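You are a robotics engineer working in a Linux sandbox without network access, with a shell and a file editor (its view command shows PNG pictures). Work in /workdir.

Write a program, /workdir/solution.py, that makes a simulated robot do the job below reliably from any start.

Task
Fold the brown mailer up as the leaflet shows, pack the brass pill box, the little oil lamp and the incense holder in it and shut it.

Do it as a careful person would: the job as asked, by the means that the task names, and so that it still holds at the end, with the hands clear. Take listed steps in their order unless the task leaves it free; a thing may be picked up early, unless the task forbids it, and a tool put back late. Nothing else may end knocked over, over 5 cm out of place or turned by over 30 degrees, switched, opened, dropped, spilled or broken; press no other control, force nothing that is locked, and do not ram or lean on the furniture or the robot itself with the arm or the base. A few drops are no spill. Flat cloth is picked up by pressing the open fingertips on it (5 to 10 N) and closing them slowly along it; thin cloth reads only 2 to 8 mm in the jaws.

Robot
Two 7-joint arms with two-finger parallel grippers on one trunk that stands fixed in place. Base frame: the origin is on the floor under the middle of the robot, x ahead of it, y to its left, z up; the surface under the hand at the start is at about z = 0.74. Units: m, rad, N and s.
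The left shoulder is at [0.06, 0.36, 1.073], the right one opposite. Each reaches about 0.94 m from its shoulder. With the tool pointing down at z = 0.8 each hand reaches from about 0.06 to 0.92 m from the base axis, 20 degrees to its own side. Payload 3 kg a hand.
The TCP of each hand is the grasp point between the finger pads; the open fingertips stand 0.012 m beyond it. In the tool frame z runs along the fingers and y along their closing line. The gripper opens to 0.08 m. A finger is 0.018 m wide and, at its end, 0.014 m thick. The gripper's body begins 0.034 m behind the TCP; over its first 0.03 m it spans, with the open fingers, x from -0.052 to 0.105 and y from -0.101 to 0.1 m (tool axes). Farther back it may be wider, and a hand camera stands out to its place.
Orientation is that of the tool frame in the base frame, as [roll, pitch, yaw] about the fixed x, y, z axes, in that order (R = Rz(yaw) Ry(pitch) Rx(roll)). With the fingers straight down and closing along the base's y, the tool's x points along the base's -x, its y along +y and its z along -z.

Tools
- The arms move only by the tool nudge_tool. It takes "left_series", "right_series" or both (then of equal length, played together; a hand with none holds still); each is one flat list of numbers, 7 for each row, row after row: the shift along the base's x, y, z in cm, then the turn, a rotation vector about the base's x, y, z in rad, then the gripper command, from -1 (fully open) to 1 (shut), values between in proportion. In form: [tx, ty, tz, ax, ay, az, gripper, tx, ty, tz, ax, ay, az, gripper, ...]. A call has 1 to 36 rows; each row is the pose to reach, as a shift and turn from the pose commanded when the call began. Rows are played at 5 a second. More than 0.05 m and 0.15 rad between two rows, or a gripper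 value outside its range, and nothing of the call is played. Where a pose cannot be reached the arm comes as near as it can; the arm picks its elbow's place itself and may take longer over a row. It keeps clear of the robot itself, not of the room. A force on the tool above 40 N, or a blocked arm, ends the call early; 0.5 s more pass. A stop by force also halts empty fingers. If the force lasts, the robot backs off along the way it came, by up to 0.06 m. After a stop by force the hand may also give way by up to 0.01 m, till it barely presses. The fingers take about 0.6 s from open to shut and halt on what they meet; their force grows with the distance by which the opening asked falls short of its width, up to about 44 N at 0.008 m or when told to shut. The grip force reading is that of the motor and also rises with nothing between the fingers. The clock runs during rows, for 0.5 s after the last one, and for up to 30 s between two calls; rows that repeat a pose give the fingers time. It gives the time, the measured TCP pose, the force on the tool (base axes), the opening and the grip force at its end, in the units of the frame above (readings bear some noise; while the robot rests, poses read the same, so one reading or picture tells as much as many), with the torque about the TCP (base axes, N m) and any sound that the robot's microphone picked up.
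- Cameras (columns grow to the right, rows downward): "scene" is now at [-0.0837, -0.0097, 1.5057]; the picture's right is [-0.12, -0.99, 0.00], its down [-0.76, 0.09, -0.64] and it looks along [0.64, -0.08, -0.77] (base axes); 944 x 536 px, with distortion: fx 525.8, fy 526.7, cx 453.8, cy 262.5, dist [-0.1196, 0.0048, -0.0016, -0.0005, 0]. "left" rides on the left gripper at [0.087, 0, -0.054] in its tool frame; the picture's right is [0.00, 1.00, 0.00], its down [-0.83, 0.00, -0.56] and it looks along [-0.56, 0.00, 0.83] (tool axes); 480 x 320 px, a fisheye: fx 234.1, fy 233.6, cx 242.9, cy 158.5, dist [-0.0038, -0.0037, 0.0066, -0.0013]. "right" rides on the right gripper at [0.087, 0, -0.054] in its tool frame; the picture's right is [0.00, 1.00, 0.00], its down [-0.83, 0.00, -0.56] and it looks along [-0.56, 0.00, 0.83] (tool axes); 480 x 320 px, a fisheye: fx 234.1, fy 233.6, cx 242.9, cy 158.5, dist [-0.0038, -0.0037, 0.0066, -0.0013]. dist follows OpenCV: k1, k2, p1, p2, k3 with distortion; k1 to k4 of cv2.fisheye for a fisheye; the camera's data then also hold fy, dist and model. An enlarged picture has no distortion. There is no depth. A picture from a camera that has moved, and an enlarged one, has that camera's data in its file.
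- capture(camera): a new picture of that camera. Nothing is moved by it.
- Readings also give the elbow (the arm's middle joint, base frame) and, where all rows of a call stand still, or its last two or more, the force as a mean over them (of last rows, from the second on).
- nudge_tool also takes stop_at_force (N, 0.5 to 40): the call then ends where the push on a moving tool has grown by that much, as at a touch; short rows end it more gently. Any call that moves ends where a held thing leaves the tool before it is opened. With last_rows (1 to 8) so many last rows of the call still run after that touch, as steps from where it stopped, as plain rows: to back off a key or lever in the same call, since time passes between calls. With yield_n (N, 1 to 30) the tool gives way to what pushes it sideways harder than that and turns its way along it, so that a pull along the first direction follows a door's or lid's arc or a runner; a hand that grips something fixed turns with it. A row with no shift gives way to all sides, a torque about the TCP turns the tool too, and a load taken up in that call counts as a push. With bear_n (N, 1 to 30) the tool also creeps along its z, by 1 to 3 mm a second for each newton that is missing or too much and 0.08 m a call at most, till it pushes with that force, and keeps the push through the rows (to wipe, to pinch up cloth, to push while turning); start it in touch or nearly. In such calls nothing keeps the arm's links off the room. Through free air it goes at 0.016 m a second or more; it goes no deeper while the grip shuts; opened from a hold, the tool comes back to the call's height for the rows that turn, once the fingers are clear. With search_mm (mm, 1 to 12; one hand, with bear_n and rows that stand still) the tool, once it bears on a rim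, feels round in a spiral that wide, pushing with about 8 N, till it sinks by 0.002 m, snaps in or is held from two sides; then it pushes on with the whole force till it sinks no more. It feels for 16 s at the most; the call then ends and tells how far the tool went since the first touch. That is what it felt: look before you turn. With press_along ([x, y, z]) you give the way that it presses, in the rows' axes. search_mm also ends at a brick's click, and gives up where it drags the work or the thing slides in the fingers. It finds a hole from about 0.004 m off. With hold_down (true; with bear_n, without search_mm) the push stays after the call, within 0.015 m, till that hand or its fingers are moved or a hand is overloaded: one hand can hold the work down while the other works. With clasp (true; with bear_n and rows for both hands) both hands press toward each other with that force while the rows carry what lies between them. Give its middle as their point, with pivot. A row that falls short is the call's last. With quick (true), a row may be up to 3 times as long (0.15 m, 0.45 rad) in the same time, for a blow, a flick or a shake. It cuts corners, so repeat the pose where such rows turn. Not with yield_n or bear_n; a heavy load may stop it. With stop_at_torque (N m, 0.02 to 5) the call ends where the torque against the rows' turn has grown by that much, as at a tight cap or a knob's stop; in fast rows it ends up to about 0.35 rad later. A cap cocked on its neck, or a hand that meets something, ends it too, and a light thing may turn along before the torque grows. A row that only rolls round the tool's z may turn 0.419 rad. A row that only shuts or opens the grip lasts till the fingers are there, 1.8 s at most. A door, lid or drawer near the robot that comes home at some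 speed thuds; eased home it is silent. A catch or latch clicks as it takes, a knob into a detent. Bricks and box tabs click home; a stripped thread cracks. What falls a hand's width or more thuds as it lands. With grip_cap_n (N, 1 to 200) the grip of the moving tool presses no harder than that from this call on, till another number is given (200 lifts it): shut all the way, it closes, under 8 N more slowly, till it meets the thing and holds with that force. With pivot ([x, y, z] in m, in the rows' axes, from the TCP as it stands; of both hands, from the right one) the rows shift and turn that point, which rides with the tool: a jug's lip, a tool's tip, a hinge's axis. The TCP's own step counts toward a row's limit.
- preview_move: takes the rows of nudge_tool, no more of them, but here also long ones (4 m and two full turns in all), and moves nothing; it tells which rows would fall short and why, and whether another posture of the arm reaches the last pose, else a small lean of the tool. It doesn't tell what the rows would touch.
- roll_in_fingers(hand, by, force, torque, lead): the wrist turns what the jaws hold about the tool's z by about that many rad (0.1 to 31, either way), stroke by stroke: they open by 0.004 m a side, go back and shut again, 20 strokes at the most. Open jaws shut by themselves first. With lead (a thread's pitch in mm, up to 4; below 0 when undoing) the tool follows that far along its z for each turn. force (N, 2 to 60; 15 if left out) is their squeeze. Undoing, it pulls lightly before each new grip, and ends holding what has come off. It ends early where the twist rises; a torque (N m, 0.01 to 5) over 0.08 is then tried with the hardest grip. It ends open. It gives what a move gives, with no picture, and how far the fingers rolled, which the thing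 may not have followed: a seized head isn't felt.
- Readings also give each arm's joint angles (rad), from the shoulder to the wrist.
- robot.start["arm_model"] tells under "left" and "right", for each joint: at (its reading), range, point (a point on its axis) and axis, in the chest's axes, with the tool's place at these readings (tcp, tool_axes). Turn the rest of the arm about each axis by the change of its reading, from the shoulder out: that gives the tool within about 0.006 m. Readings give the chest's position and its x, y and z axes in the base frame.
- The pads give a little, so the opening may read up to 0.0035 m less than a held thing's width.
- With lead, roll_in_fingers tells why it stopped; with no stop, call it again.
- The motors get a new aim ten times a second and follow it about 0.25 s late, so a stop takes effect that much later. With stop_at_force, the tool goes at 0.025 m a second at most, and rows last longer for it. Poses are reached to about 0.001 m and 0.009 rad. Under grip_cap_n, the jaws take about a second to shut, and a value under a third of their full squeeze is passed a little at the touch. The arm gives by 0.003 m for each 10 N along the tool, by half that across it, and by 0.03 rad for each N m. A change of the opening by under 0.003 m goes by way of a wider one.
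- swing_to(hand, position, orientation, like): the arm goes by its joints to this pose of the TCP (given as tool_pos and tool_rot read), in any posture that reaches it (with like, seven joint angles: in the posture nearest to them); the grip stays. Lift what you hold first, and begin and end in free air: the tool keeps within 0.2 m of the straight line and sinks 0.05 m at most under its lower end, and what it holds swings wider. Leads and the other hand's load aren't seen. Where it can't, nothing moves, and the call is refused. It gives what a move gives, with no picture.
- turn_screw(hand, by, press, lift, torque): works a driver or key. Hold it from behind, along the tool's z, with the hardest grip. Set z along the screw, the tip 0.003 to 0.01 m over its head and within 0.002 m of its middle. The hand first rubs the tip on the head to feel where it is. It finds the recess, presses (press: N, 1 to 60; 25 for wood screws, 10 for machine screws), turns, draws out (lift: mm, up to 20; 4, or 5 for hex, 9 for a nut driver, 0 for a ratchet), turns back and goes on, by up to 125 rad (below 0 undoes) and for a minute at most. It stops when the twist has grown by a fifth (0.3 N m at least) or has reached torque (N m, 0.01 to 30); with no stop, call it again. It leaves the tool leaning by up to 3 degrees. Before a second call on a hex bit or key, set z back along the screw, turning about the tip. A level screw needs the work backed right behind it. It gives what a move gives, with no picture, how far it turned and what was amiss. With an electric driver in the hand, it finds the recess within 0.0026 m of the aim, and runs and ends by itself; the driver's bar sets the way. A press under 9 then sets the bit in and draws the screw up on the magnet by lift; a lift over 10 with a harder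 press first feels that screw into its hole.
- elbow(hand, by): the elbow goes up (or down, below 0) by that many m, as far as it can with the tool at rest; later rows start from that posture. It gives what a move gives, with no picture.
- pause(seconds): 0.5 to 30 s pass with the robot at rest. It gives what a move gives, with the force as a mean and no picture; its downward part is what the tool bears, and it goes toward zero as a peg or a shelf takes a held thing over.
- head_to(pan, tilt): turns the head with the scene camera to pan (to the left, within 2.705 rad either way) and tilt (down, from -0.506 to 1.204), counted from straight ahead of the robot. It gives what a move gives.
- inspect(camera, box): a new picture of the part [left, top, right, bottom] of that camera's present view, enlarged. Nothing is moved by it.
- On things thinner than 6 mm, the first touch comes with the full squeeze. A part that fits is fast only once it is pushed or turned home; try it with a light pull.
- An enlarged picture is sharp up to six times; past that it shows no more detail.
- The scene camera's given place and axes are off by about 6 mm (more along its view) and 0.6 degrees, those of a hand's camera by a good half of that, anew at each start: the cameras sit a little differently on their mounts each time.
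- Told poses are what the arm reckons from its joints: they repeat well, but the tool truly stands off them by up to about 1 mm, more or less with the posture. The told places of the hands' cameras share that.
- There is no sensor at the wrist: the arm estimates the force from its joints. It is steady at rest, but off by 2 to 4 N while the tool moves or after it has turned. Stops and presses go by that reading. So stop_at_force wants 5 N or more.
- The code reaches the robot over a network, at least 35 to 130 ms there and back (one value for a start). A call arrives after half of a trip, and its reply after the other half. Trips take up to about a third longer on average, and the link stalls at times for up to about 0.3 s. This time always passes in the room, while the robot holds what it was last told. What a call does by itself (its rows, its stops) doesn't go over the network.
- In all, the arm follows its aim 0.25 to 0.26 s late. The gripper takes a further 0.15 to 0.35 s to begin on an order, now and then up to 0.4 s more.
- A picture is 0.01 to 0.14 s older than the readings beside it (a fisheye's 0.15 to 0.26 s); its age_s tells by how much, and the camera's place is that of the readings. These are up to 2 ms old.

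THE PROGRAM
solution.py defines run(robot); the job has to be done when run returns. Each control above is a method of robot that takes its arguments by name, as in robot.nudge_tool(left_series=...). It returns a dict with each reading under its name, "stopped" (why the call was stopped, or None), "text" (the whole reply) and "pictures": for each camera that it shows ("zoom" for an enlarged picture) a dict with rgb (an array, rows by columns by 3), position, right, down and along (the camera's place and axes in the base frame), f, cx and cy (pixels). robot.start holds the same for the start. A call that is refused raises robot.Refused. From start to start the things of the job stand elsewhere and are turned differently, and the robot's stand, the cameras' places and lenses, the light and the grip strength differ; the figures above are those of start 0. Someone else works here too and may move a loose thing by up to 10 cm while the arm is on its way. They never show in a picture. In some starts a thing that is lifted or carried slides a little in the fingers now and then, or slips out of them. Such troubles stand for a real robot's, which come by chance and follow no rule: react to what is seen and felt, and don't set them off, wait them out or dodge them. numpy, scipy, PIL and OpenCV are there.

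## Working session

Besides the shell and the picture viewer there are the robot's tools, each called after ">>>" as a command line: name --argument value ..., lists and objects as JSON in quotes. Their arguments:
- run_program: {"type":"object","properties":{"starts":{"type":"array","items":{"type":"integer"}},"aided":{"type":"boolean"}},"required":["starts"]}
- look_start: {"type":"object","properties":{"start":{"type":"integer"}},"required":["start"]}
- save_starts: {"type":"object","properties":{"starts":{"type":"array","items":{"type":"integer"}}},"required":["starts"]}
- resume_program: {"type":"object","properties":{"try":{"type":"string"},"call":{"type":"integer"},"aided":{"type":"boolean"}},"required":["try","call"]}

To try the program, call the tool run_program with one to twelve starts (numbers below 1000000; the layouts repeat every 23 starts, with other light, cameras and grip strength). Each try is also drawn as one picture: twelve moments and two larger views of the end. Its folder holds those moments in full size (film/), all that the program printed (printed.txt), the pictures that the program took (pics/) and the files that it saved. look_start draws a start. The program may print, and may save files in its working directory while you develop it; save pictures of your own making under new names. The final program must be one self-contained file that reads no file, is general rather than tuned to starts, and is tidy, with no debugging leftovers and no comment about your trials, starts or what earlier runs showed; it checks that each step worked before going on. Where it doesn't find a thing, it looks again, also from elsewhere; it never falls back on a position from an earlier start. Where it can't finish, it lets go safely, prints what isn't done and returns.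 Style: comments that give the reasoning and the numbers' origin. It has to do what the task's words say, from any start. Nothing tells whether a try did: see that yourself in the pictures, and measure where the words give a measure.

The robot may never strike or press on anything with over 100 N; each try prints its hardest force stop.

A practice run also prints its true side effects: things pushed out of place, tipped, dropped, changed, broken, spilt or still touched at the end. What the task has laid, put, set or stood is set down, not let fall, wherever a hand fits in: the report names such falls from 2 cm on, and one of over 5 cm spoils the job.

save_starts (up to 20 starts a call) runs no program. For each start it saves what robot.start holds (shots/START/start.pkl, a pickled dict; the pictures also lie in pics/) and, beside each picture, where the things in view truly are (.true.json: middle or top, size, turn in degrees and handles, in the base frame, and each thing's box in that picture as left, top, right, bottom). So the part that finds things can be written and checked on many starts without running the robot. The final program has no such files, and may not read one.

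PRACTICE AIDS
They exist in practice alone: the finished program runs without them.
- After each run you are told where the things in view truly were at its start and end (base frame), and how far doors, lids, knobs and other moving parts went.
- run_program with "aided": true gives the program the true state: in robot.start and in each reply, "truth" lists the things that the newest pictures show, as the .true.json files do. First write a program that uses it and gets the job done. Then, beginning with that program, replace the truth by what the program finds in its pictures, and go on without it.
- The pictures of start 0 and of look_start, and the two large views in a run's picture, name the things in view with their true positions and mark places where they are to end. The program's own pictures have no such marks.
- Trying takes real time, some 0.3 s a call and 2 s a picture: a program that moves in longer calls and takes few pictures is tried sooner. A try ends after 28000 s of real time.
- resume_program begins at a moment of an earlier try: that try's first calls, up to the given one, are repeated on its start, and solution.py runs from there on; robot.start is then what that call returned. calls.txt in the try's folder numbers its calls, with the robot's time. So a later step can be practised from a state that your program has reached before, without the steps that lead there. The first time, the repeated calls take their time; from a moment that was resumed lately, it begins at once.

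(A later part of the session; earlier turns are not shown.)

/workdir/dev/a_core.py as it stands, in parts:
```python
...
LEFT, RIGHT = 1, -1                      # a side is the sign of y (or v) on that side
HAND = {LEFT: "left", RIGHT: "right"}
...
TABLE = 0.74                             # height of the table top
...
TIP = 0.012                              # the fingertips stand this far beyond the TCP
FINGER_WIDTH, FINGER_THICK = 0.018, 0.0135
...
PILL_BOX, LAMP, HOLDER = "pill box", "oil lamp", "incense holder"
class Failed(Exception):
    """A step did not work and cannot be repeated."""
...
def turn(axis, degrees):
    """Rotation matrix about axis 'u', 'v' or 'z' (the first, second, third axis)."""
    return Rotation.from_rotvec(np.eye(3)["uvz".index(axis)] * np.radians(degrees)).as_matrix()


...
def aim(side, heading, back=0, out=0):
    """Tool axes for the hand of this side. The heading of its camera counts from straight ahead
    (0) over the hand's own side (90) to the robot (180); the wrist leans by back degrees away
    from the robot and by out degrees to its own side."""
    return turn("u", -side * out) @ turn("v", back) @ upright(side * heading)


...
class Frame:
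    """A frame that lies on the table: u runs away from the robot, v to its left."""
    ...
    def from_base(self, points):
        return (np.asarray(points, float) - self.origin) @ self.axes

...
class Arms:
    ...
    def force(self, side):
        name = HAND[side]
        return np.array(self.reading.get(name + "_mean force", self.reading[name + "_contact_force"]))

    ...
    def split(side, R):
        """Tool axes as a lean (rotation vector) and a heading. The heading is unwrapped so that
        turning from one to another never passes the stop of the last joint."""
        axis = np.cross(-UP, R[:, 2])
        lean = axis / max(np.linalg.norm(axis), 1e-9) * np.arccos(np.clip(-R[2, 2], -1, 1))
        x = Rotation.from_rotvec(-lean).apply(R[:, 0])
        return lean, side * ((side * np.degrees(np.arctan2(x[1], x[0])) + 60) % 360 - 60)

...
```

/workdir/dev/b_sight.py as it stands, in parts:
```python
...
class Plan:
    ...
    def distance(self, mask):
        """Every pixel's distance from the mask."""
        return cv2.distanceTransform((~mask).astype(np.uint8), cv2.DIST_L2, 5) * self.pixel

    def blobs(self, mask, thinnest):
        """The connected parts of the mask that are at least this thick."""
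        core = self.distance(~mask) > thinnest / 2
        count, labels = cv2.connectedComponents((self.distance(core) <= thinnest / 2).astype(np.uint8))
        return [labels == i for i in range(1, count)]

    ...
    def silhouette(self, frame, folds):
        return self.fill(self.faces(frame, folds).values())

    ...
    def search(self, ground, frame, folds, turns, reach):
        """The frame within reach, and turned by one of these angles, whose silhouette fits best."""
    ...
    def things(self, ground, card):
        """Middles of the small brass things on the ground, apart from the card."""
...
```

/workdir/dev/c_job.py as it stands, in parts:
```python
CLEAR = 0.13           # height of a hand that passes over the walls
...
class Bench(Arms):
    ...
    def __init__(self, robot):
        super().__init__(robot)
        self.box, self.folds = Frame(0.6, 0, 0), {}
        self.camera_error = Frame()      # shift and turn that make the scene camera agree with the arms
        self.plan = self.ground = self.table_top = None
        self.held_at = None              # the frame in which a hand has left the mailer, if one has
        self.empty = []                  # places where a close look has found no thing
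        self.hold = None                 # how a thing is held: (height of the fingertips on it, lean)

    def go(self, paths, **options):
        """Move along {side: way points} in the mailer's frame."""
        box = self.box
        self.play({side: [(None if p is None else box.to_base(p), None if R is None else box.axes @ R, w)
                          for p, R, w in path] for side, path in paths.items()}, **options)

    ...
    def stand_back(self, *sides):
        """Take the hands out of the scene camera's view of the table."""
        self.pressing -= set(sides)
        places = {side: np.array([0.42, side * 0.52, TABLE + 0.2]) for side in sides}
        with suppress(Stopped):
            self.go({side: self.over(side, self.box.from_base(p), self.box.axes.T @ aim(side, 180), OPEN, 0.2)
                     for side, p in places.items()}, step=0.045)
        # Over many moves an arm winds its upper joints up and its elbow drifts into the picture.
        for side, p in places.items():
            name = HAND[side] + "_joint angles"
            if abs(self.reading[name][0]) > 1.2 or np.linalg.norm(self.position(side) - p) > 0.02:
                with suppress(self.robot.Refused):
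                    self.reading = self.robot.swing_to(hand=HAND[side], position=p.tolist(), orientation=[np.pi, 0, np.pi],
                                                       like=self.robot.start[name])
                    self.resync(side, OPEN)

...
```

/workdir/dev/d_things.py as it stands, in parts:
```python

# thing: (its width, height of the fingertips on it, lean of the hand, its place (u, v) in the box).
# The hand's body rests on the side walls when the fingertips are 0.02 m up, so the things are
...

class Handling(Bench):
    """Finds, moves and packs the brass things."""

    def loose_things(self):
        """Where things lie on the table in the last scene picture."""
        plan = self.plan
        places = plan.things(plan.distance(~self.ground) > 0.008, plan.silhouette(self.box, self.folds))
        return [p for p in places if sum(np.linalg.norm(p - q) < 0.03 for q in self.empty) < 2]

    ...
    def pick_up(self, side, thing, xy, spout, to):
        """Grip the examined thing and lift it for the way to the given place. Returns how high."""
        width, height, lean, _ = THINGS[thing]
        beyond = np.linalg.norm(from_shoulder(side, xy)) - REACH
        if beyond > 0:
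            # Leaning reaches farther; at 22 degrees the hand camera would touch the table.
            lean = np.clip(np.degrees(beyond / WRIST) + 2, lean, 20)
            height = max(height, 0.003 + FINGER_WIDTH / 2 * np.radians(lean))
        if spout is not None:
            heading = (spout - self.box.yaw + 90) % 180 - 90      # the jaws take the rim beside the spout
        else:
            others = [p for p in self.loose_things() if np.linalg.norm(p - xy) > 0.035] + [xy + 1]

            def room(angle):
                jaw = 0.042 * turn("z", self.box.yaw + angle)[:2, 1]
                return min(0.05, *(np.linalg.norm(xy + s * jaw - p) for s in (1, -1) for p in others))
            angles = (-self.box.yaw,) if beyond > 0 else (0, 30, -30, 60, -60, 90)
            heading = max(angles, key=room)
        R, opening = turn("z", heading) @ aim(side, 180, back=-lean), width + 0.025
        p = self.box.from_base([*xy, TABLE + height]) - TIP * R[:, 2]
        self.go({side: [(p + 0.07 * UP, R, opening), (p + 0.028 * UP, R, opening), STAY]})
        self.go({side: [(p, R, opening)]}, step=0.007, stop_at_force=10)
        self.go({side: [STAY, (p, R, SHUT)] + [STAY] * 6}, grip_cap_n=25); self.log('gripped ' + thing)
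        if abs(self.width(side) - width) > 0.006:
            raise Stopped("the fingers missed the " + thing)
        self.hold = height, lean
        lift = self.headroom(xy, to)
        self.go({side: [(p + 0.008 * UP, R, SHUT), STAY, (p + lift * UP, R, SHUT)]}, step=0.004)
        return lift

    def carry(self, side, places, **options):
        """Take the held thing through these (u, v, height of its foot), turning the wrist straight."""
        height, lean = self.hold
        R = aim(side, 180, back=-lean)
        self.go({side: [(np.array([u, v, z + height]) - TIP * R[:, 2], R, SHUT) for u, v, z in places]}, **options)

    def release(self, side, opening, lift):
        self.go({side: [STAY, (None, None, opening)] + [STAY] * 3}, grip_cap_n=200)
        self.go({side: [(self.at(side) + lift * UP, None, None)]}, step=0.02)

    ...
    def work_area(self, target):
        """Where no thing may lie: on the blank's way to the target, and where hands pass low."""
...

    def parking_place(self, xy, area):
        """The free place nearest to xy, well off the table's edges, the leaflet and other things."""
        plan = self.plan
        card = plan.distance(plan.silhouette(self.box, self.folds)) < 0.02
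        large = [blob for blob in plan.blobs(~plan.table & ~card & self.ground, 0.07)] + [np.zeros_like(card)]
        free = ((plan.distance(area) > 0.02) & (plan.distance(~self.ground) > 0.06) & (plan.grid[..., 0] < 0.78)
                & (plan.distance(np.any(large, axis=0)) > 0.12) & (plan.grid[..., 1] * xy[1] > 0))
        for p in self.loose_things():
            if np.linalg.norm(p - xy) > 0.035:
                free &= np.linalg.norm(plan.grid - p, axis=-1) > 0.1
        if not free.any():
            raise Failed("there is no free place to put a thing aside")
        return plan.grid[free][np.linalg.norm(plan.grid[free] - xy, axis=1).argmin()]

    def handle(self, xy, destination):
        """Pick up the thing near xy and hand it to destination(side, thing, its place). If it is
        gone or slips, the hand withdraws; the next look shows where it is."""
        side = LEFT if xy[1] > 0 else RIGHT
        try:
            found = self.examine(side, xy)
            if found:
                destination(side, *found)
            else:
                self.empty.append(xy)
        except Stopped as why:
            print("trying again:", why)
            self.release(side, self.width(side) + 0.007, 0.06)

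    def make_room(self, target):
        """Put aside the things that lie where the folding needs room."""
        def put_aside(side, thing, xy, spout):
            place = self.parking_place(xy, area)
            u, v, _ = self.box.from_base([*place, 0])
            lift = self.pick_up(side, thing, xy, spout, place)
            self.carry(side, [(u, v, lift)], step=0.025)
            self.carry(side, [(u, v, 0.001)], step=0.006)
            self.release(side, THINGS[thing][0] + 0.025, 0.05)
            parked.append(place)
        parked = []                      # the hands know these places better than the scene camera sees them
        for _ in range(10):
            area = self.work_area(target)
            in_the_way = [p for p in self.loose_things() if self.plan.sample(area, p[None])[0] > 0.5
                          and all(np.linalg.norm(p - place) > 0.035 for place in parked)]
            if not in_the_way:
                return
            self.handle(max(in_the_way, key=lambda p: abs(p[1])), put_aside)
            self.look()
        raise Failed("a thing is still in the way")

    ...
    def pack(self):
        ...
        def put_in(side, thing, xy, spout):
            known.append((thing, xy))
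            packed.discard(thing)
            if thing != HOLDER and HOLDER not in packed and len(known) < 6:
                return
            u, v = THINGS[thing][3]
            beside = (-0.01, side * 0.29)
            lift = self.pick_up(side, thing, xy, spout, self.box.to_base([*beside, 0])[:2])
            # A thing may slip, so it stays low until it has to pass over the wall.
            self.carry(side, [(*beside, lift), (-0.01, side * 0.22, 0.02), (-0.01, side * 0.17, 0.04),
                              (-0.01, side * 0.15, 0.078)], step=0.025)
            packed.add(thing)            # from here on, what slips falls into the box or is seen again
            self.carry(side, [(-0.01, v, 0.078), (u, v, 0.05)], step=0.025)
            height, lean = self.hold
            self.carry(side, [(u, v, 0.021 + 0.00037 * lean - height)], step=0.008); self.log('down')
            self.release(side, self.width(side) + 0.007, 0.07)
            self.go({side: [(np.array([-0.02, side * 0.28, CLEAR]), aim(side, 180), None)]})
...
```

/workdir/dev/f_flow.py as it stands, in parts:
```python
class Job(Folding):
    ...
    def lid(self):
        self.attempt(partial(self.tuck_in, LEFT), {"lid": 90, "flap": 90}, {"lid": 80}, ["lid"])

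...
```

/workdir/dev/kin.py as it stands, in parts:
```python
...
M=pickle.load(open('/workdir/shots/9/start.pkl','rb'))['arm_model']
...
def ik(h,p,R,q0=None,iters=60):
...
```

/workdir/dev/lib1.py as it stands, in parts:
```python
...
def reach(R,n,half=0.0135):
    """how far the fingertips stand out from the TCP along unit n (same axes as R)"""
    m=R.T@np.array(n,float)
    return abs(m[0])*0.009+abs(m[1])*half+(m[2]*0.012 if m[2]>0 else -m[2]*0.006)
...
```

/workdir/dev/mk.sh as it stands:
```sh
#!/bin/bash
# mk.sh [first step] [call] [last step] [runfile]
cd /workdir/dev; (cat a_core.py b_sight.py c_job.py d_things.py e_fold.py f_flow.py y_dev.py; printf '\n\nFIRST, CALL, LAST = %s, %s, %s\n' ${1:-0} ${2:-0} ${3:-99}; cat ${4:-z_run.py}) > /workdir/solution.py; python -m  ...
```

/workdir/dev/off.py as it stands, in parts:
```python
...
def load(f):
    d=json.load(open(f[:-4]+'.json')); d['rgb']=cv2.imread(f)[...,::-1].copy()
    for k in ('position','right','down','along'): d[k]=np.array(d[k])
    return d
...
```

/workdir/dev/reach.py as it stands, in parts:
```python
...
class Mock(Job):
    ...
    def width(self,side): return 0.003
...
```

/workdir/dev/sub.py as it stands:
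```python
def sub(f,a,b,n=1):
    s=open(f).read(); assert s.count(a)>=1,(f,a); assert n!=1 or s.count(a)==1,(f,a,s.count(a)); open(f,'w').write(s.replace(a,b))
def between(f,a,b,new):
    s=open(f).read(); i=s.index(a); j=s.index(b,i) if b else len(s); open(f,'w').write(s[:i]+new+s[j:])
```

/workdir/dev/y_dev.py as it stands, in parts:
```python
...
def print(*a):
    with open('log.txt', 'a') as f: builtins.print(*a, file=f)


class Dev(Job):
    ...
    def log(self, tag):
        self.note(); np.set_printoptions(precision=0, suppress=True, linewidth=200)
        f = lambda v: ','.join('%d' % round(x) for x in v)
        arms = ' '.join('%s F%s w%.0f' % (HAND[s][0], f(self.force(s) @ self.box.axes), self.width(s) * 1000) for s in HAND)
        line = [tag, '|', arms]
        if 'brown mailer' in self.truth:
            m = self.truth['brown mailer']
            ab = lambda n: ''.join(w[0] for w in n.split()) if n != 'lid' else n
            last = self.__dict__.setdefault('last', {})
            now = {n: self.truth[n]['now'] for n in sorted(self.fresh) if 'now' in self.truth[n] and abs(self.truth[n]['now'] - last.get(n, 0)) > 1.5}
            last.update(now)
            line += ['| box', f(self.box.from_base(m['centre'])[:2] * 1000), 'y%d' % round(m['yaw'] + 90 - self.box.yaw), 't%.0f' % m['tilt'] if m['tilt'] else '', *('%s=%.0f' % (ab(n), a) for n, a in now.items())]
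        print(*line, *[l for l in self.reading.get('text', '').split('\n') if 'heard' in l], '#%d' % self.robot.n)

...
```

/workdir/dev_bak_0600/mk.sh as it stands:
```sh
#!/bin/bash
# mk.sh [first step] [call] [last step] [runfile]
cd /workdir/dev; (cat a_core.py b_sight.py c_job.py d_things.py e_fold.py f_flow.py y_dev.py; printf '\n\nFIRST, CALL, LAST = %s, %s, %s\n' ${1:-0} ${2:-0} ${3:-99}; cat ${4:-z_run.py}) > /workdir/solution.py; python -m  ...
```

View /workdir/runs/058_start0/film.png

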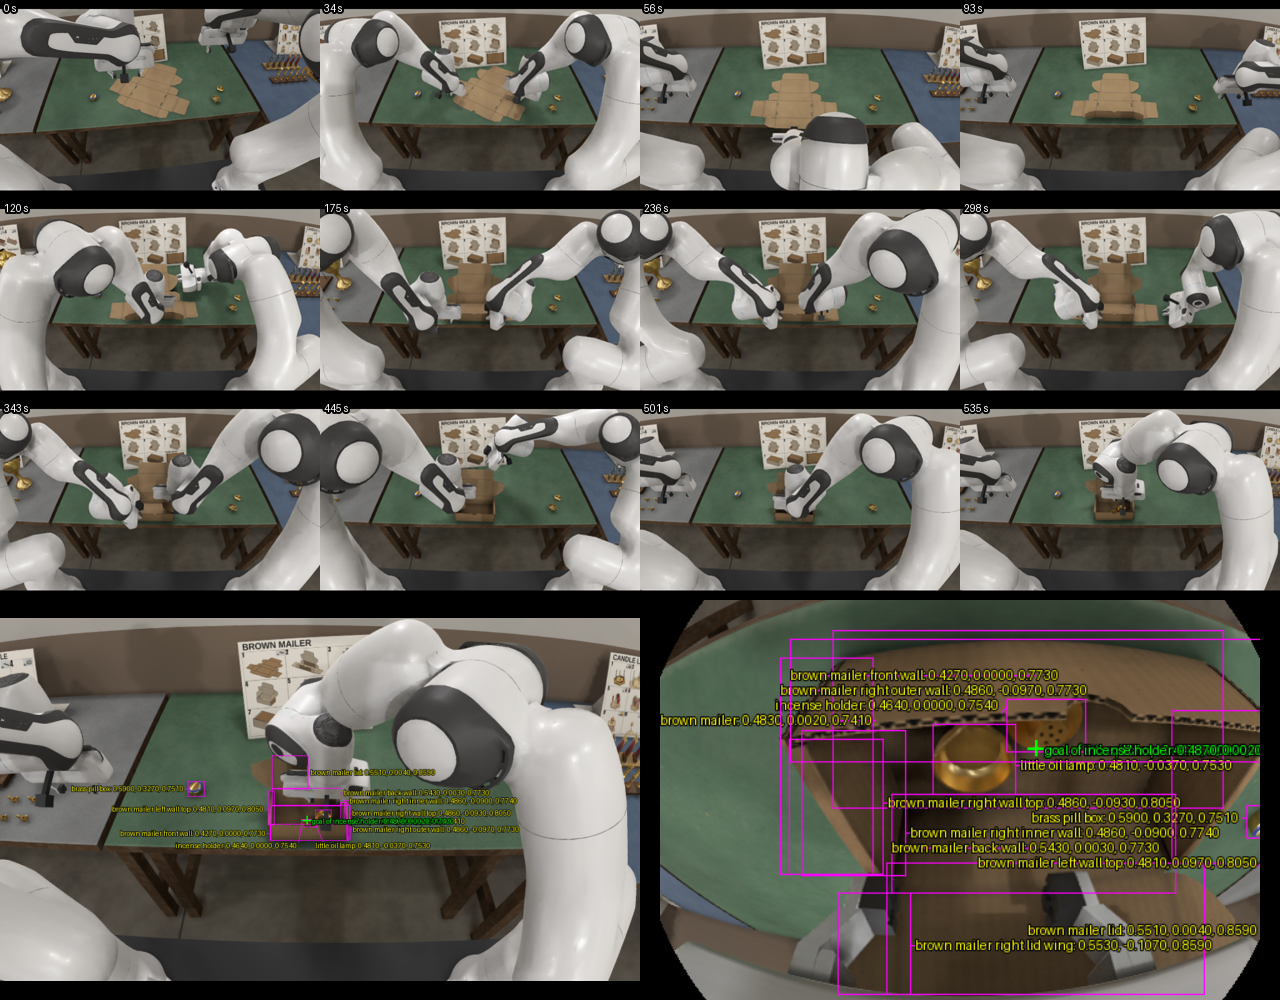

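```bash
cd /workdir; cat dev/kin.py dev/reach.py; python - <<'E'
import pickle
s=pickle.load(open('/workdir/shots/0/start.pkl','rb'))
for j in s['arm_model']['right']['joints'] if 'joints' in s['arm_model']['right'] else s['arm_model']['right']: print(j)
E
```

```text
import pickle, numpy as np
from scipy.spatial.transform import Rotation as Rot
from scipy.optimize import least_squares
M=pickle.load(open('/workdir/shots/9/start.pkl','rb'))['arm_model']
CH=np.array([0,0,1.073])
def rod(a,t):
    K=np.array([[0,-a[2],a[1]],[a[2],0,-a[0]],[-a[1],a[0],0]]); return np.eye(3)+np.sin(t)*K+(1-np.cos(t))*K@K
def fk(h,q):
    m=M[h]; R=np.eye(3); t=np.zeros(3); pts=[]; axs=[]
    for a,p,q0,qi in zip(m['axis'],m['point'],m['at'],q):
        a=np.array(a)/np.linalg.norm(a); p=np.array(p)
        pts.append(R@p+t+CH); axs.append(R@a)
        Ri=rod(a,qi-q0); t=t+R@(p-Ri@p); R=R@Ri
    return R@np.array(m['tcp'])+t+CH, R@np.array(m['tool_axes']).T, np.array(pts), np.array(axs)
def ik(h,p,R,q0=None,iters=60):
    m=M[h]; lo,hi=np.array(m['range']).T; q=np.array(m['at'] if q0 is None else q0,float)
    for i in range(iters):
        P,Q,pts,axs=fk(h,q); e=np.r_[p-P,0.3*Rot.from_matrix(R@Q.T).as_rotvec()]
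        if np.abs(e).max()<1e-4: break
        J=np.r_[np.cross(axs,P-pts).T,0.3*axs.T]; w=np.ones(7)
        for _ in range(3):
            Jw=J*w; dq=w*(Jw.T@np.linalg.solve(Jw@Jw.T+1e-4*np.eye(6),e))
            dq*=min(1,0.2/(np.abs(dq).max()+1e-9))
            bad=((q+dq>hi)&(dq>0))|((q+dq<lo)&(dq<0))
            if not bad.any(): break
            w[bad]=0.0
        q=np.clip(q+dq*min(1,0.3/(np.abs(dq).max()+1e-9)),lo,hi)
    return q,np.abs(e).max(),np.minimum(q-lo,hi-q),pts
import sys, pickle, numpy as np, traceback
src=''.join(open(f).read() for f in 'a_core.py b_sight.py c_job.py d_things.py e_fold.py f_flow.py'.split())
exec(src)
import kin
q=np.array(kin.M['right']['at']); 
for q4 in (3.037,0.467):
    q[3]=q4; print('wrist distance at q4',q4, np.linalg.norm(kin.fk('right',q)[2][4]-[0.06,-0.36,1.073]).round(3))
class Mock(Job):
    def log(self,*a): pass
    def width(self,side): return 0.003
    def position(self,side): return self.goal[side][0] if side in self.goal else Job.position(self,side)
    def play(self, paths, step=0.035, **o):
        paths = {**{side: [STAY] for side in self.pressing}, **paths}
        rows=self.rows(paths,step)
        for s,r in rows.items():
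            ds=[]
            for p,R,w in r:
                f=p-0.207*R[:,2]-[0.06,s*0.36,1.073]; par=f@R[:,2]; perp=np.sqrt(f@f-par**2)
                ds.append(np.hypot(perp-0.088,par))
            if min(ds)<LIM or max(ds)>0.68:
                fr=[f.name+':%d'%f.lineno for f in traceback.extract_stack() if f.filename=='<string>' and f.name!='go']
                print('  ',HAND[s],'%.3f %.3f'%(min(ds),max(ds)),'row',int(np.argmin(ds)),'of',len(ds),fr, r[int(np.argmin(ds))][0].round(3))
            self.goal[s]=r[-1]
        self.reading=dict(self.reading,text='click click')
class Rb: start=pickle.load(open('/workdir/shots/7/start.pkl','rb'))
LIM=float(sys.argv[2]) if len(sys.argv)>2 else 0.28
j=Mock(Rb()); j.box=Frame(float(sys.argv[1]),0,0); j.work_place=lambda: j.box
def do(f,*a,**folds):
    j.stand_back(LEFT,RIGHT); f(*a); j.stand_back(LEFT,RIGHT); j.folds.update({k.replace('_',' '):v for k,v in folds.items()})
do(j.fold_front_wall); do(j.fold_back_wall); do(lambda:(j.fold_ears(LEFT),j.fold_ears(RIGHT)))
do(j.raise_side_wall,RIGHT,right_side_wall=48); do(j.lock_side_wall,RIGHT); do(j.raise_side_wall,LEFT,left_side_wall=48); do(j.lock_side_wall,LEFT)
do(j.fold_wing,LEFT); do(j.fold_wing,RIGHT); do(j.fold_flap,LEFT,flap=52); do(j.tuck_in,LEFT)
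at
range
point
axis
slides
tcp
tool_axes
```

```bash
cd /workdir/dev; cat > t14.py <<'E'
exec(open('/workdir/dev/off.py').read())
import kin
np.set_printoptions(precision=2,suppress=True,linewidth=150)
print(np.array(kin.M['right']['range']).T, kin.M['right']['at'])
def show(x,y,z,lean,head=0,out=0):
    R=turn('z',head)@aim(RIGHT,180,back=-lean,out=out); p=np.array([x,y,TABLE+z])-TIP*R[:,2]
    q,e,m,pts=kin.ik('right',p,R,iters=150); print((x,y,z,lean,head),q,'err %.3f'%e,'margin',m.min().round(2),m.argmin()+1)
for x in (0.43,0.47):
  for y,z in ((-0.29,0.02),(-0.22,0.033),(-0.17,0.053),(-0.15,0.091),(-0.036,0.091),(-0.036,0.026)): show(x,y,z,14)
for h in (-88,-45,0,45,88): show(0.498,-0.423,0.013,14,h); show(0.42,-0.36,0.013,14,h); show(0.42,-0.36,0.083,14,h)
E
python t14.py
```

```text
[[-2.86 -1.73 -2.86  0.1  -2.86 -0.58 -3.65]
 [ 2.86  1.73  2.86  3.04  2.86  3.12  2.08]] [0.17349, 0.12584, 0.07871, 1.95878, -0.01169, 1.05819, 0.25691]
(0.43, -0.29, 0.02, 14, 0) [ 0.59  0.39 -0.45  2.85 -0.38 -0.32  0.57] err 0.000 margin 0.19 4
(0.43, -0.22, 0.033, 14, 0) [ 0.93  0.38 -0.67  2.76 -0.78 -0.22  1.11] err 0.000 margin 0.27 4
(0.43, -0.17, 0.053, 14, 0) [ 0.71  0.27 -0.38  2.67 -1.1  -0.01  1.45] err 0.000 margin 0.37 4
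(0.43, -0.15, 0.091, 14, 0) [ 0.35  0.12  0.06  2.71 -0.87  0.14  1.26] err 0.000 margin 0.33 4
(0.43, -0.036, 0.091, 14, 0) [ 0.56  0.24  0.11  2.5  -0.72  0.27  1.35] err 0.000 margin 0.54 4
(0.43, -0.036, 0.026, 14, 0) [ 0.84  0.44 -0.18  2.44 -0.79  0.11  1.47] err 0.000 margin 0.6 4
(0.47, -0.29, 0.02, 14, 0) [ 0.44  0.4  -0.32  2.74 -0.36 -0.24  0.52] err 0.000 margin 0.3 4
(0.47, -0.22, 0.033, 14, 0) [ 0.68  0.37 -0.41  2.68 -0.55 -0.14  0.86] err 0.000 margin 0.35 4
(0.47, -0.17, 0.053, 14, 0) [ 0.64  0.31 -0.29  2.62 -0.75 -0.    1.11] err 0.000 margin 0.42 4
(0.47, -0.15, 0.091, 14, 0) [ 0.42  0.18 -0.02  2.62 -0.69  0.14  1.07] err 0.000 margin 0.41 4
(0.47, -0.036, 0.091, 14, 0) [ 0.57  0.3   0.06  2.41 -0.62  0.28  1.22] err 0.000 margin 0.62 4
(0.47, -0.036, 0.026, 14, 0) [ 0.77  0.48 -0.15  2.37 -0.65  0.13  1.29] err 0.000 margin 0.67 4
(0.498, -0.423, 0.013, 14, -88) [ 0.22  0.42 -0.34  2.53 -0.54  0.21  1.97] err 0.000 margin 0.1 7
(0.42, -0.36, 0.013, 14, -88) [ 0.7   0.36 -0.62  2.77 -0.4   0.09  2.05] err 0.000 margin 0.03 7
(0.42, -0.36, 0.083, 14, -88) [ 1.35  0.08 -1.31  2.82 -0.52  0.35  2.07] err 0.000 margin 0.01 7
(0.498, -0.423, 0.013, 14, -45) [ 0.3   0.46 -0.47  2.61 -0.58 -0.1   1.26] err 0.000 margin 0.42 4
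(0.42, -0.36, 0.013, 14, -45) [ 0.89  0.58 -0.97  2.72 -1.23 -0.3   2.07] err 0.000 margin 0.0 7
(0.42, -0.36, 0.083, 14, -45) [-0.17  0.03  0.05  2.84 -1.1   0.17  1.74] err 0.000 margin 0.19 4
(0.498, -0.423, 0.013, 14, 0) [-0.28  0.44  0.13  2.67  0.06 -0.2  -0.23] err 0.000 margin 0.37 4
(0.42, -0.36, 0.013, 14, 0) [ 0.15  0.39 -0.2   2.9  -0.21 -0.39  0.18] err 0.000 margin 0.14 4
(0.42, -0.36, 0.083, 14, 0) [ 0.06  0.04 -0.07  2.99 -0.05 -0.13  0.03] err 0.000 margin 0.05 4
(0.498, -0.423, 0.013, 14, 45) [-0.55  0.44  0.43  2.57  0.71  0.03 -1.66] err 0.000 margin 0.47 4
(0.42, -0.36, 0.013, 14, 45) [-0.46  0.41  0.58  2.59  1.86 -0.06 -2.6 ] err 0.000 margin 0.45 4
(0.42, -0.36, 0.083, 14, 45) [ 0.32  0.03 -0.19  2.84  1.1   0.17 -1.74] err 0.000 margin 0.19 4
(0.498, -0.423, 0.013, 14, 88) [-0.35  0.41  0.19  2.49  0.55  0.33 -2.24] err 0.000 margin 0.55 4
(0.42, -0.36, 0.013, 14, 88) [-0.18  0.3   0.22  2.71  0.97  0.21 -2.47] err 0.000 margin 0.33 4
(0.42, -0.36, 0.083, 14, 88) [ 0.13  0.02 -0.13  2.8   0.69  0.39 -2.19] err 0.000 margin 0.24 4
```

```bash
cd /workdir/dev; cat > /tmp/ed.py <<'E'
import sys; sys.path.insert(0,'/workdir/dev')
from sub import *
f='d_things.py'
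between(f,'# thing: (its width','class Handling','''# thing: (its width, height of the fingertips on it, their height in the box, its place (u, v) there).
# The hand's body rests on the side walls when the fingertips are 0.02 m up, so the things are
# held high; only the holder has no flanks but those of its base. The places leave the flap and
# the wings free, and keep the back of the hand off the upright lid.
THINGS = {HOLDER: (0.040, 0.004, 0.021, (-0.019, 0.0)),
          LAMP: (0.042, 0.013, 0.023, (0.0, -0.043)),
          PILL_BOX: (0.045, 0.012, 0.023, (0.0, 0.043))}
REACH = 0.77           # of an upright hand on the table, from under its shoulder
WRIST = 0.22           # from the fingertips to the middle of the wrist


def from_shoulder(side, xy):
    return xy - np.array([0.06, side * 0.36])


def beyond_reach(side, xy):
    return np.linalg.norm(from_shoulder(side, xy), axis=-1) - REACH


''')
between(f,'''        width, height, lean, _ = THINGS[thing]''','''        R, opening = turn("z", heading)''','''        width, height = THINGS[thing][:2]
        # Leaning reaches farther; at 22 degrees the hand camera would touch the table.
        lean = np.clip(np.degrees(beyond_reach(side, xy) / WRIST) + 2, 0, 20)
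        height = max(height, 0.003 + FINGER_WIDTH / 2 * np.radians(lean))
        if spout is not None:
            # The jaws take the rim beside the spout; it stays clear of them up to 45 degrees off.
            heading = np.clip((spout - self.box.yaw + 90) % 180 - 90, -55, 55)
        else:
            others = [p for p in self.loose_things() if np.linalg.norm(p - xy) > 0.035] + [xy + 1]

            def room(angle):
                jaw = 0.042 * turn("z", self.box.yaw + angle)[:2, 1]
                return min(0.05, *(np.linalg.norm(xy + s * jaw - p) for s in (1, -1) for p in others))
            heading = -self.box.yaw if lean else max((0, 30, -30, 60, -60, -side * 90), key=room)
''')
between(f,'    def parking_place(','    def handle(','''    def parking_place(self, side, xy, area):
        """The free place nearest to xy, well off the table's edges, the leaflet and other things."""
        plan = self.plan
        card = plan.distance(plan.silhouette(self.box, self.folds)) < 0.02
        large = [blob for blob in plan.blobs(~plan.table & ~card & self.ground, 0.07)] + [np.zeros_like(card)]
        free = ((plan.distance(area) > 0.02) & (plan.distance(~self.ground) > 0.06) & (beyond_reach(side, plan.grid) < -0.05)
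                & (plan.distance(np.any(large, axis=0)) > 0.12) & (side * plan.grid[..., 1] > 0))
        for p in self.loose_things():
            if np.linalg.norm(p - xy) > 0.035:
                free &= np.linalg.norm(plan.grid - p, axis=-1) > 0.1
        if not free.any():
            raise Failed("there is no free place to put a thing aside")
        return plan.grid[free][np.linalg.norm(plan.grid[free] - xy, axis=1).argmin()]

    def put_aside(self, area, side, thing, xy, spout):
        """Set the thing down outside of the area and within easy reach. Returns where."""
        place = self.parking_place(side, xy, area)
        u, v, _ = self.box.from_base([*place, 0])
        lift = self.pick_up(side, thing, xy, spout, place)
        self.carry(side, [(u, v, lift)], step=0.025)
        self.carry(side, [(u, v, 0.001)], step=0.006)
        self.release(side, THINGS[thing][0] + 0.025, 0.05)
        return place

''')
sub(f,'''            self.release(side, self.width(side) + 0.007, 0.06)
''','''            with suppress(Stopped):
                self.release(side, self.width(side) + 0.007, 0.06)
''')
between(f,'        def put_aside(side, thing','        parked = []','')
sub(f,'key=lambda p: abs(p[1])), put_aside)','key=lambda p: abs(p[1])), lambda *found: parked.append(self.put_aside(area, *found)))')
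sub(f,'''            known.append((thing, xy))
            packed.discard(thing)
''','''            packed.discard(thing)
            if beyond_reach(side, xy) > -0.008:      # near the robot a leaning wrist would wind up
                return self.put_aside(self.work_area(self.box), side, thing, xy, spout)
            known.append((thing, xy))
''')
sub(f,'''            u, v = THINGS[thing][3]
''','''            _, height, lowest, (u, v) = THINGS[thing]
''')
sub(f,'''            height, lean = self.hold
            self.carry(side, [(u, v, 0.021 + 0.00037 * lean - height)], step=0.008)''','''            self.carry(side, [(u, v, lowest - height)], step=0.008)''')
sub(f,'''            self.carry(side, [(-0.01, v, 0.078), (u, v, 0.05)], step=0.025)''','''            self.carry(side, [(-0.01, v, 0.078), (u, v, 0.04)], step=0.025)''')
sub('c_job.py','''        # Over many moves an arm winds its upper joints up and its elbow drifts into the picture.''','''        # Over many moves an arm winds its first or fifth joint up, and its elbow drifts into the picture.''')
sub('c_job.py','''if abs(self.reading[name][0]) > 1.2 or''','''if np.abs(self.reading[name])[[0, 4]].max() > 1.2 or''')
sub('y_dev.py',"""arms = ' '.join('%s F%s w%.0f' % (HAND[s][0], f(self.force(s) @ self.box.axes), self.width(s) * 1000) for s in HAND)""",
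"""arms = ' '.join('%s F%s w%.0f q%.1f/%.1f' % (HAND[s][0], f(self.force(s) @ self.box.axes), self.width(s) * 1000, *self.reading[HAND[s] + '_joint angles'][4:6]) for s in HAND)""")
E
python /tmp/ed.py && ./mk.sh 6 192 7; sed -n '/def pack/,$p' d_things.py
```

```text
    def pack(self):
        """The holder goes in first, since the fingers that bring the others pass over its base."""
        packed, known = set(), []

        def put_in(side, thing, xy, spout):
            packed.discard(thing)
            if beyond_reach(side, xy) > -0.008:      # near the robot a leaning wrist would wind up
                return self.put_aside(self.work_area(self.box), side, thing, xy, spout)
            known.append((thing, xy))
            if thing != HOLDER and HOLDER not in packed and len(known) < 6:
                return
            _, height, lowest, (u, v) = THINGS[thing]
            beside = (-0.01, side * 0.29)
            lift = self.pick_up(side, thing, xy, spout, self.box.to_base([*beside, 0])[:2])
            # A thing may slip, so it stays low until it has to pass over the wall.
            self.carry(side, [(*beside, lift), (-0.01, side * 0.22, 0.02), (-0.01, side * 0.17, 0.04),
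                              (-0.01, side * 0.15, 0.078)], step=0.025)
            packed.add(thing)            # from here on, what slips falls into the box or is seen again
            self.carry(side, [(-0.01, v, 0.078), (u, v, 0.04)], step=0.025)
            self.carry(side, [(u, v, lowest - height)], step=0.008); self.log('down')
            self.release(side, self.width(side) + 0.007, 0.07)
            self.go({side: [(np.array([-0.02, side * 0.28, CLEAR]), aim(side, 180), None)]})
        for _ in range(12):
            loose = self.loose_things() or (len(packed) < len(THINGS) and self.hidden_things())
            if not loose:
                break
            waiting = [p for p in loose if HOLDER in packed or not any(t != HOLDER and np.linalg.norm(p - xy) < 0.03 for t, xy in known)]
            self.handle(min(waiting or loose, key=lambda p: p[1]), put_in)
            self.look("lid")
        if loose or len(packed) < len(THINGS):
            raise Failed("not all things are found and packed")
```

>>> resume_program --try "058_start17" --call 192 --aided true

```text
start 17: the program ran to its end; ended at 636 s after 57 calls; force stops 0; side effects: none; picture: runs/059_start17/film.png
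truly, at the start (base frame, m): brown mailer middle [0.445, 0.047, 0.741], turned -77.0 degrees; brass pill box middle [0.493, 0.33, 0.751], turned -109.0 degrees; brown mailer inside top [0.448, 0.048, 0.743], turned -77.0 degrees; little oil lamp middle [0.636, -0.243, 0.75], turned 165.0 degrees; incense holder middle [0.405, -0.184, 0.751], turned 43.0 degrees; brown mailer right inner wall middle [0.49, -0.147, 0.741], turned to 0.0 degrees (shut 90.0, open 0.0); brown mailer right wall top middle [0.482, -0.113, 0.741], turned to 0.0 degrees (shut 90.0, open 0.0); brown mailer right outer wall middle [0.474, -0.079, 0.741], turned to -0.0 degrees (shut 90.0, open 0.0); brown mailer left back ear middle [0.501, 0.184, 0.741], turned to 0.0 degrees (shut 90.0, open 0.0); brown mailer left wall top middle [0.407, 0.208, 0.741], turned to 0.0 degrees (shut 90.0, open 0.0); brown mailer left outer wall middle [0.415, 0.174, 0.741], turned to -0.0 degrees (shut 90.0, open 0.0); brown mailer right back ear middle [0.556, -0.05, 0.741], turned to 0.0 degrees (shut 90.0, open 0.0); brown mailer left inner wall middle [0.399, 0.241, 0.741], turned to 0.0 degrees (shut 90.0, open 0.0); brown mailer right front ear middle [0.388, -0.09, 0.741], turned to -0.0 degrees (shut 90.0, open 0.0); brown mailer left lid wing middle [0.589, 0.194, 0.741], turned to 0.0 degrees (shut 90.0, open 0.0); brown mailer back wall middle [0.53, 0.067, 0.741], turned to -0.0 degrees (shut 90.0, open 0.0)
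truly, at the end (base frame, m): brown mailer middle [0.439, 0.005, 0.741], turned -92.0 degrees; brass pill box middle [0.442, 0.045, 0.754], turned -109.0 degrees; brown mailer inside top [0.443, 0.005, 0.743], turned -92.0 degrees; little oil lamp middle [0.441, -0.039, 0.753], turned 88.0 degrees; incense holder middle [0.422, 0.005, 0.754], turned 43.0 degrees; lantern column middle [0.562, -0.78, 0.8], turned -90.0 degrees; lantern column middle [0.562, -0.83, 0.8], turned -90.0 degrees; lantern column middle [0.562, -0.88, 0.8], turned -90.0 degrees; pierced brass panel middle [0.698, -0.803, 0.799], turned -30.0 degrees; brown mailer left lid wing middle [0.498, 0.114, 0.86], turned to 1.0 degrees (shut 90.0, open 0.0); brown mailer right lid wing middle [0.489, -0.107, 0.86], turned to 4.3 degrees (shut 90.0, open 0.0); brown mailer left wall top middle [0.442, 0.1, 0.805], turned to 89.9 degrees (shut 90.0, open 0.0); brown mailer left outer wall middle [0.442, 0.104, 0.773], turned to 89.6 degrees (shut 90.0, open 0.0)
truly, parts that move: brown mailer right inner wall turns from 90 (shut) to 0 (open) degrees: 0 at the start, 0 to 110.6 on the way, 91.3 at the end; brown mailer right wall top turns from 90 (shut) to 0 (open) degrees: 0 at the start, 0 to 99 on the way, 88 at the end; brown mailer right outer wall turns from 90 (shut) to 0 (open) degrees: -0 at the start, -0 to 90.4 on the way, 89.6 at the end; brown mailer left back ear turns from 90 (shut) to 0 (open) degrees: 0 at the start, -1.4 to 128.1 on the way, 89.5 at the end; brown mailer left wall top turns from 90 (shut) to 0 (open) degrees: 0 at the start, -0.6 to 99.1 on the way, 89.9 at the end; brown mailer left outer wall turns from 90 (shut) to 0 (open) degrees: -0 at the start, -0 to 90.4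 on the way, 89.6 at the end; brown mailer right back ear turns from 90 (shut) to 0 (open) degrees: 0 at the start, -1.4 to 129.6 on the way, 89.5 at the end; brown mailer left inner wall turns from 90 (shut) to 0 (open) degrees: 0 at the start, 0 to 101.9 on the way, 89.4 at the end
done
```

```bash
cd /workdir; cut -c1-175 runs/059_start17/log.txt
```

```text
seen 0.444,-0.006,-1.0 share 0.32 err 4.6,-8.2,1.0 #194 q [-0.6, 0.2, 0.5, -1.0]
seen 0.431,-0.006,-1.7 share 0.79 err -8.3,-7.5,0.3 #194 q [-0.6, 0.2, 0.5, -1.0]
seen 0.439,0.002,-2.0 share 9.00 err 0.0,0.0,0.0 #195 q [-0.6, 0.2, 0.5, -1.0]
== packing #195
exam oil lamp True [0.633, -0.328] cam [-2.1, -1.2] err [-3.2, -0.6]
seen 0.441,0.002,-1.9 share 0.97 err 1.5,-0.4,0.1 lid=3 #201 q [-0.6, 0.2, 0.4, -0.8]
exam incense holder True [0.518, -0.327] cam [-1.7, -1.0] err [-1.1, -0.3]
gripped incense holder | l F0,0,0 w77 q0.1/0.7 r F1,-2,0 w39 q0.5/0.2 | box -2,0 y0  bw=90 fw=89 rbe=90 rfe=90 riw=91 rlw=4 row=90 rwt=88 #208
down | l F-1,1,1 w77 q0.1/0.7 r F2,-2,0 w39 q0.4/0.4 | box -2,0 y0  lfe=90 liw=89 low=90 lwt=90 #212
seen 0.441,0.002,-2.0 share 0.97 err 1.6,-0.3,0.0 lid=3 #217 q [-0.6, 0.2, 0.6, -1.1]
exam oil lamp True [0.633, -0.327] cam [-2.0, -1.1] err [-2.9, -0.4]
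gripped oil lamp | l F0,1,1 w77 q0.1/0.7 r F2,0,0 w41 q0.7/0.6 | box -2,0 y0  #224
down | l F-2,-1,1 w77 q0.1/0.7 r F1,0,-1 w41 q0.7/0.4 | box -2,0 y0  #228
seen 0.440,-0.001,-1.8 share 0.98 err 1.3,-0.4,0.2 lid=2 #233 q [-0.6, 0.2, 0.8, -1.2]
exam pill box True [0.513, 0.329] cam [-1.0, -2.9] err [-0.4, -0.9]
gripped pill box | l F-1,-1,-1 w44 q-0.5/0.3 r F0,-1,-1 w80 q-0.8/0.9 | box -1,0 y0  #240
down | l F0,0,0 w44 q-0.5/0.4 r F1,2,-1 w80 q-0.8/0.9 | box -1,0 y0  #244
seen 0.440,0.005,-1.9 share 0.98 err 1.3,-0.5,0.1 lid=2 #249 q [-0.5, 0.1, 0.8, -1.2]
end | l F0,0,-1 w80 q0.0/0.7 r F2,0,-1 w80 q-0.8/0.9 | box -1,0 y0  #249
```

```bash
cd /workdir; for s in 29 12; do sed -n '/== the left wall/,/== packing/p' runs/058_start$s/log.txt | cut -c1-150 | tail -n +6; done; sed -n '/== the right wall/,/== the left/p' runs/058_start12/log.txt | cut -c1-150 | tail -n +6;  grep -h "lwt=\|rwt=" runs/058_start29/log.txt | tail -3 | cut -c1-170
```

```text
55 | l F1,1,0 w36 r F4,-2,2 w3 | box -2,2 y-1  liw=19 lwt=38 #180
propped | l F1,-2,2 w36 r F6,-1,0 w0 | box -3,0 y-1  liw=18 lid=6 #183
135 | l F2,-1,4 w36 r F5,-1,0 w0 | box -6,4 y-3  liw=43 lwt=99 lid=4 #184
pinch | l F-3,-2,4 w9 r F5,-1,-1 w0 | box -3,0 y-1  liw=119 lwt=61 lid=6 #185
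grip 7 | l F-2,-1,19 w10 r F5,-1,-2 w0 | box -3,-1 y-1  liw=96 lwt=84 heard: click, click #186
grip 5 | l F-2,0,23 w10 r F5,0,-2 w0 | box -3,-1 y-1  #187
free | l F0,-3,0 w36 r F4,0,-3 w0 | box -2,0 y-1  lid=1 #190
seen 0.480,-0.005,0.7 share 0.99 err 0.3,-3.1,0.7 left side wall=86 #192 q [0.3, -0.7, 0.9, -1.3]
== packing #192
55 | l F1,3,1 w35 r F4,-3,9 w3 | box 1,-1 y0  liw=21 lwt=34 #152
propped | l F0,0,2 w36 r F7,-2,3 w0 | box -1,-5 y-2  liw=19 lid=6 #155
135 | l F2,-1,4 w36 r F7,-1,4 w0 | box -6,4 y-4  liw=44 lwt=99 lid=3 #156
pinch | l F-1,0,6 w9 r F4,0,3 w0 | box 0,0 y0  liw=119 lwt=61 lid=6 #157
grip 7 | l F-3,1,19 w10 r F6,0,2 w0 | box 0,-1 y-1  liw=93 lwt=88 heard: click, click #158
grip 5 | l F-4,1,21 w10 r F7,-1,2 w0 | box 0,-1 y-1  #159
free | l F0,-2,1 w35 r F7,-1,2 w0 | box -4,-1 y-2  lid=1 #162
seen 0.539,0.008,-0.8 share 0.83 err -0.9,1.6,-0.8 left side wall=89 #164 q [0.2, -0.7, 0.5, -1.0]
== packing #164
55 | l F-4,0,-1 w3 r F1,-3,1 w36 | box 1,-1 y1  rbe=94 riw=21 rwt=36 #119
propped | l F-3,-1,-2 w0 r F1,0,2 w36 | box -1,2 y2  bw=90 fw=87 lid=5 rbe=90 riw=19 rlw=3 rwt=38 tf=3 #122
135 | l F-3,-1,-3 w0 r F3,-1,2 w36 | box -4,-4 y4  lid=2 riw=43 rwt=99 tf=2 #123
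pinch | l F-4,-1,-2 w0 r F1,0,1 w9 | box 1,-1 y1  fw=86 lid=5 riw=112 rwt=68 #124
grip 7 | l F-4,0,-2 w0 r F0,-4,18 w10 | box 0,1 y1  riw=100 rwt=80 heard: click, click #125
grip 5 | l F-3,-1,-3 w0 r F0,-6,21 w10 | box 0,1 y1  riw=94 rwt=86 #126
free | l F-4,-1,-3 w0 r F1,0,-1 w35 | box 1,0 y1  lid=1 #129
swing left [0.1, -0.3, -0.6, 2.7, -0.3, 0.7, -0.2] 389.4
seen 0.544,0.009,2.4 share 0.80 err -1.1,2.0,-0.6 right side wall=89 #132 q [0.1, -0.6, -0.1, -0.3]
== the left wall #132
135 | l F2,-1,4 w36 r F5,-1,0 w0 | box -6,4 y-3  liw=43 lwt=99 lid=4 #184
pinch | l F-3,-2,4 w9 r F5,-1,-1 w0 | box -3,0 y-1  liw=119 lwt=61 lid=6 #185
grip 7 | l F-2,-1,19 w10 r F5,-1,-2 w0 | box -3,-1 y-1  liw=96 lwt=84 heard: click, click #186
```

```bash
cd /workdir/dev; cat > /tmp/ed.py <<'E'
import sys; sys.path.insert(0,'/workdir/dev')
from sub import *
sub('d_things.py','''            self.go({side: [(np.array([-0.02, side * 0.28, CLEAR]), aim(side, 180), None)]})''',
'''            self.go({side: [(np.array([-0.025, way, CLEAR]), None, None) for way in (v, side * 0.28)]})''')
sub('d_things.py','''            packed.add(thing)            # from here on, what slips falls into the box or is seen again
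''','''            packed.add(thing)            # from here on, what slips falls into the box or is seen again
''')
sub('c_job.py','''        self.box, self.folds = Frame(0.6, 0, 0), {}
''','''        self.box = Frame(0.6, 0, 0)      # till the first look, the middle of the area that is searched
        self.folds = {}                  # panel: degrees by which it is folded
''')
E
python /tmp/ed.py
cat > final.sh <<'E'
#!/bin/bash
cd /workdir/dev; python - <<'P'
import re
s=''.join(open(f).read() for f in 'a_core.py b_sight.py c_job.py d_things.py e_fold.py f_flow.py z_final.py'.split())
s=re.sub(r'; self\.(log|seen|examined)\(.*\)\n','\n',s)
s=re.sub(r'(?m)^ *self\.(log|seen|examined)\(.*\)\n','',s)
assert not re.search(r'self\.(log|seen|examined)\b|truth|open\(',s)
open('/workdir/solution.py','w').write(s)
P
python -m py_compile /workdir/solution.py; python -m pyflakes /workdir/solution.py 2>/dev/null; wc /workdir/solution.py; awk 'length>130' /workdir/solution.py | wc -l
E
chmod +x final.sh; ./final.sh
```

```text
 1176  8404 66038 /workdir/solution.py
16
```

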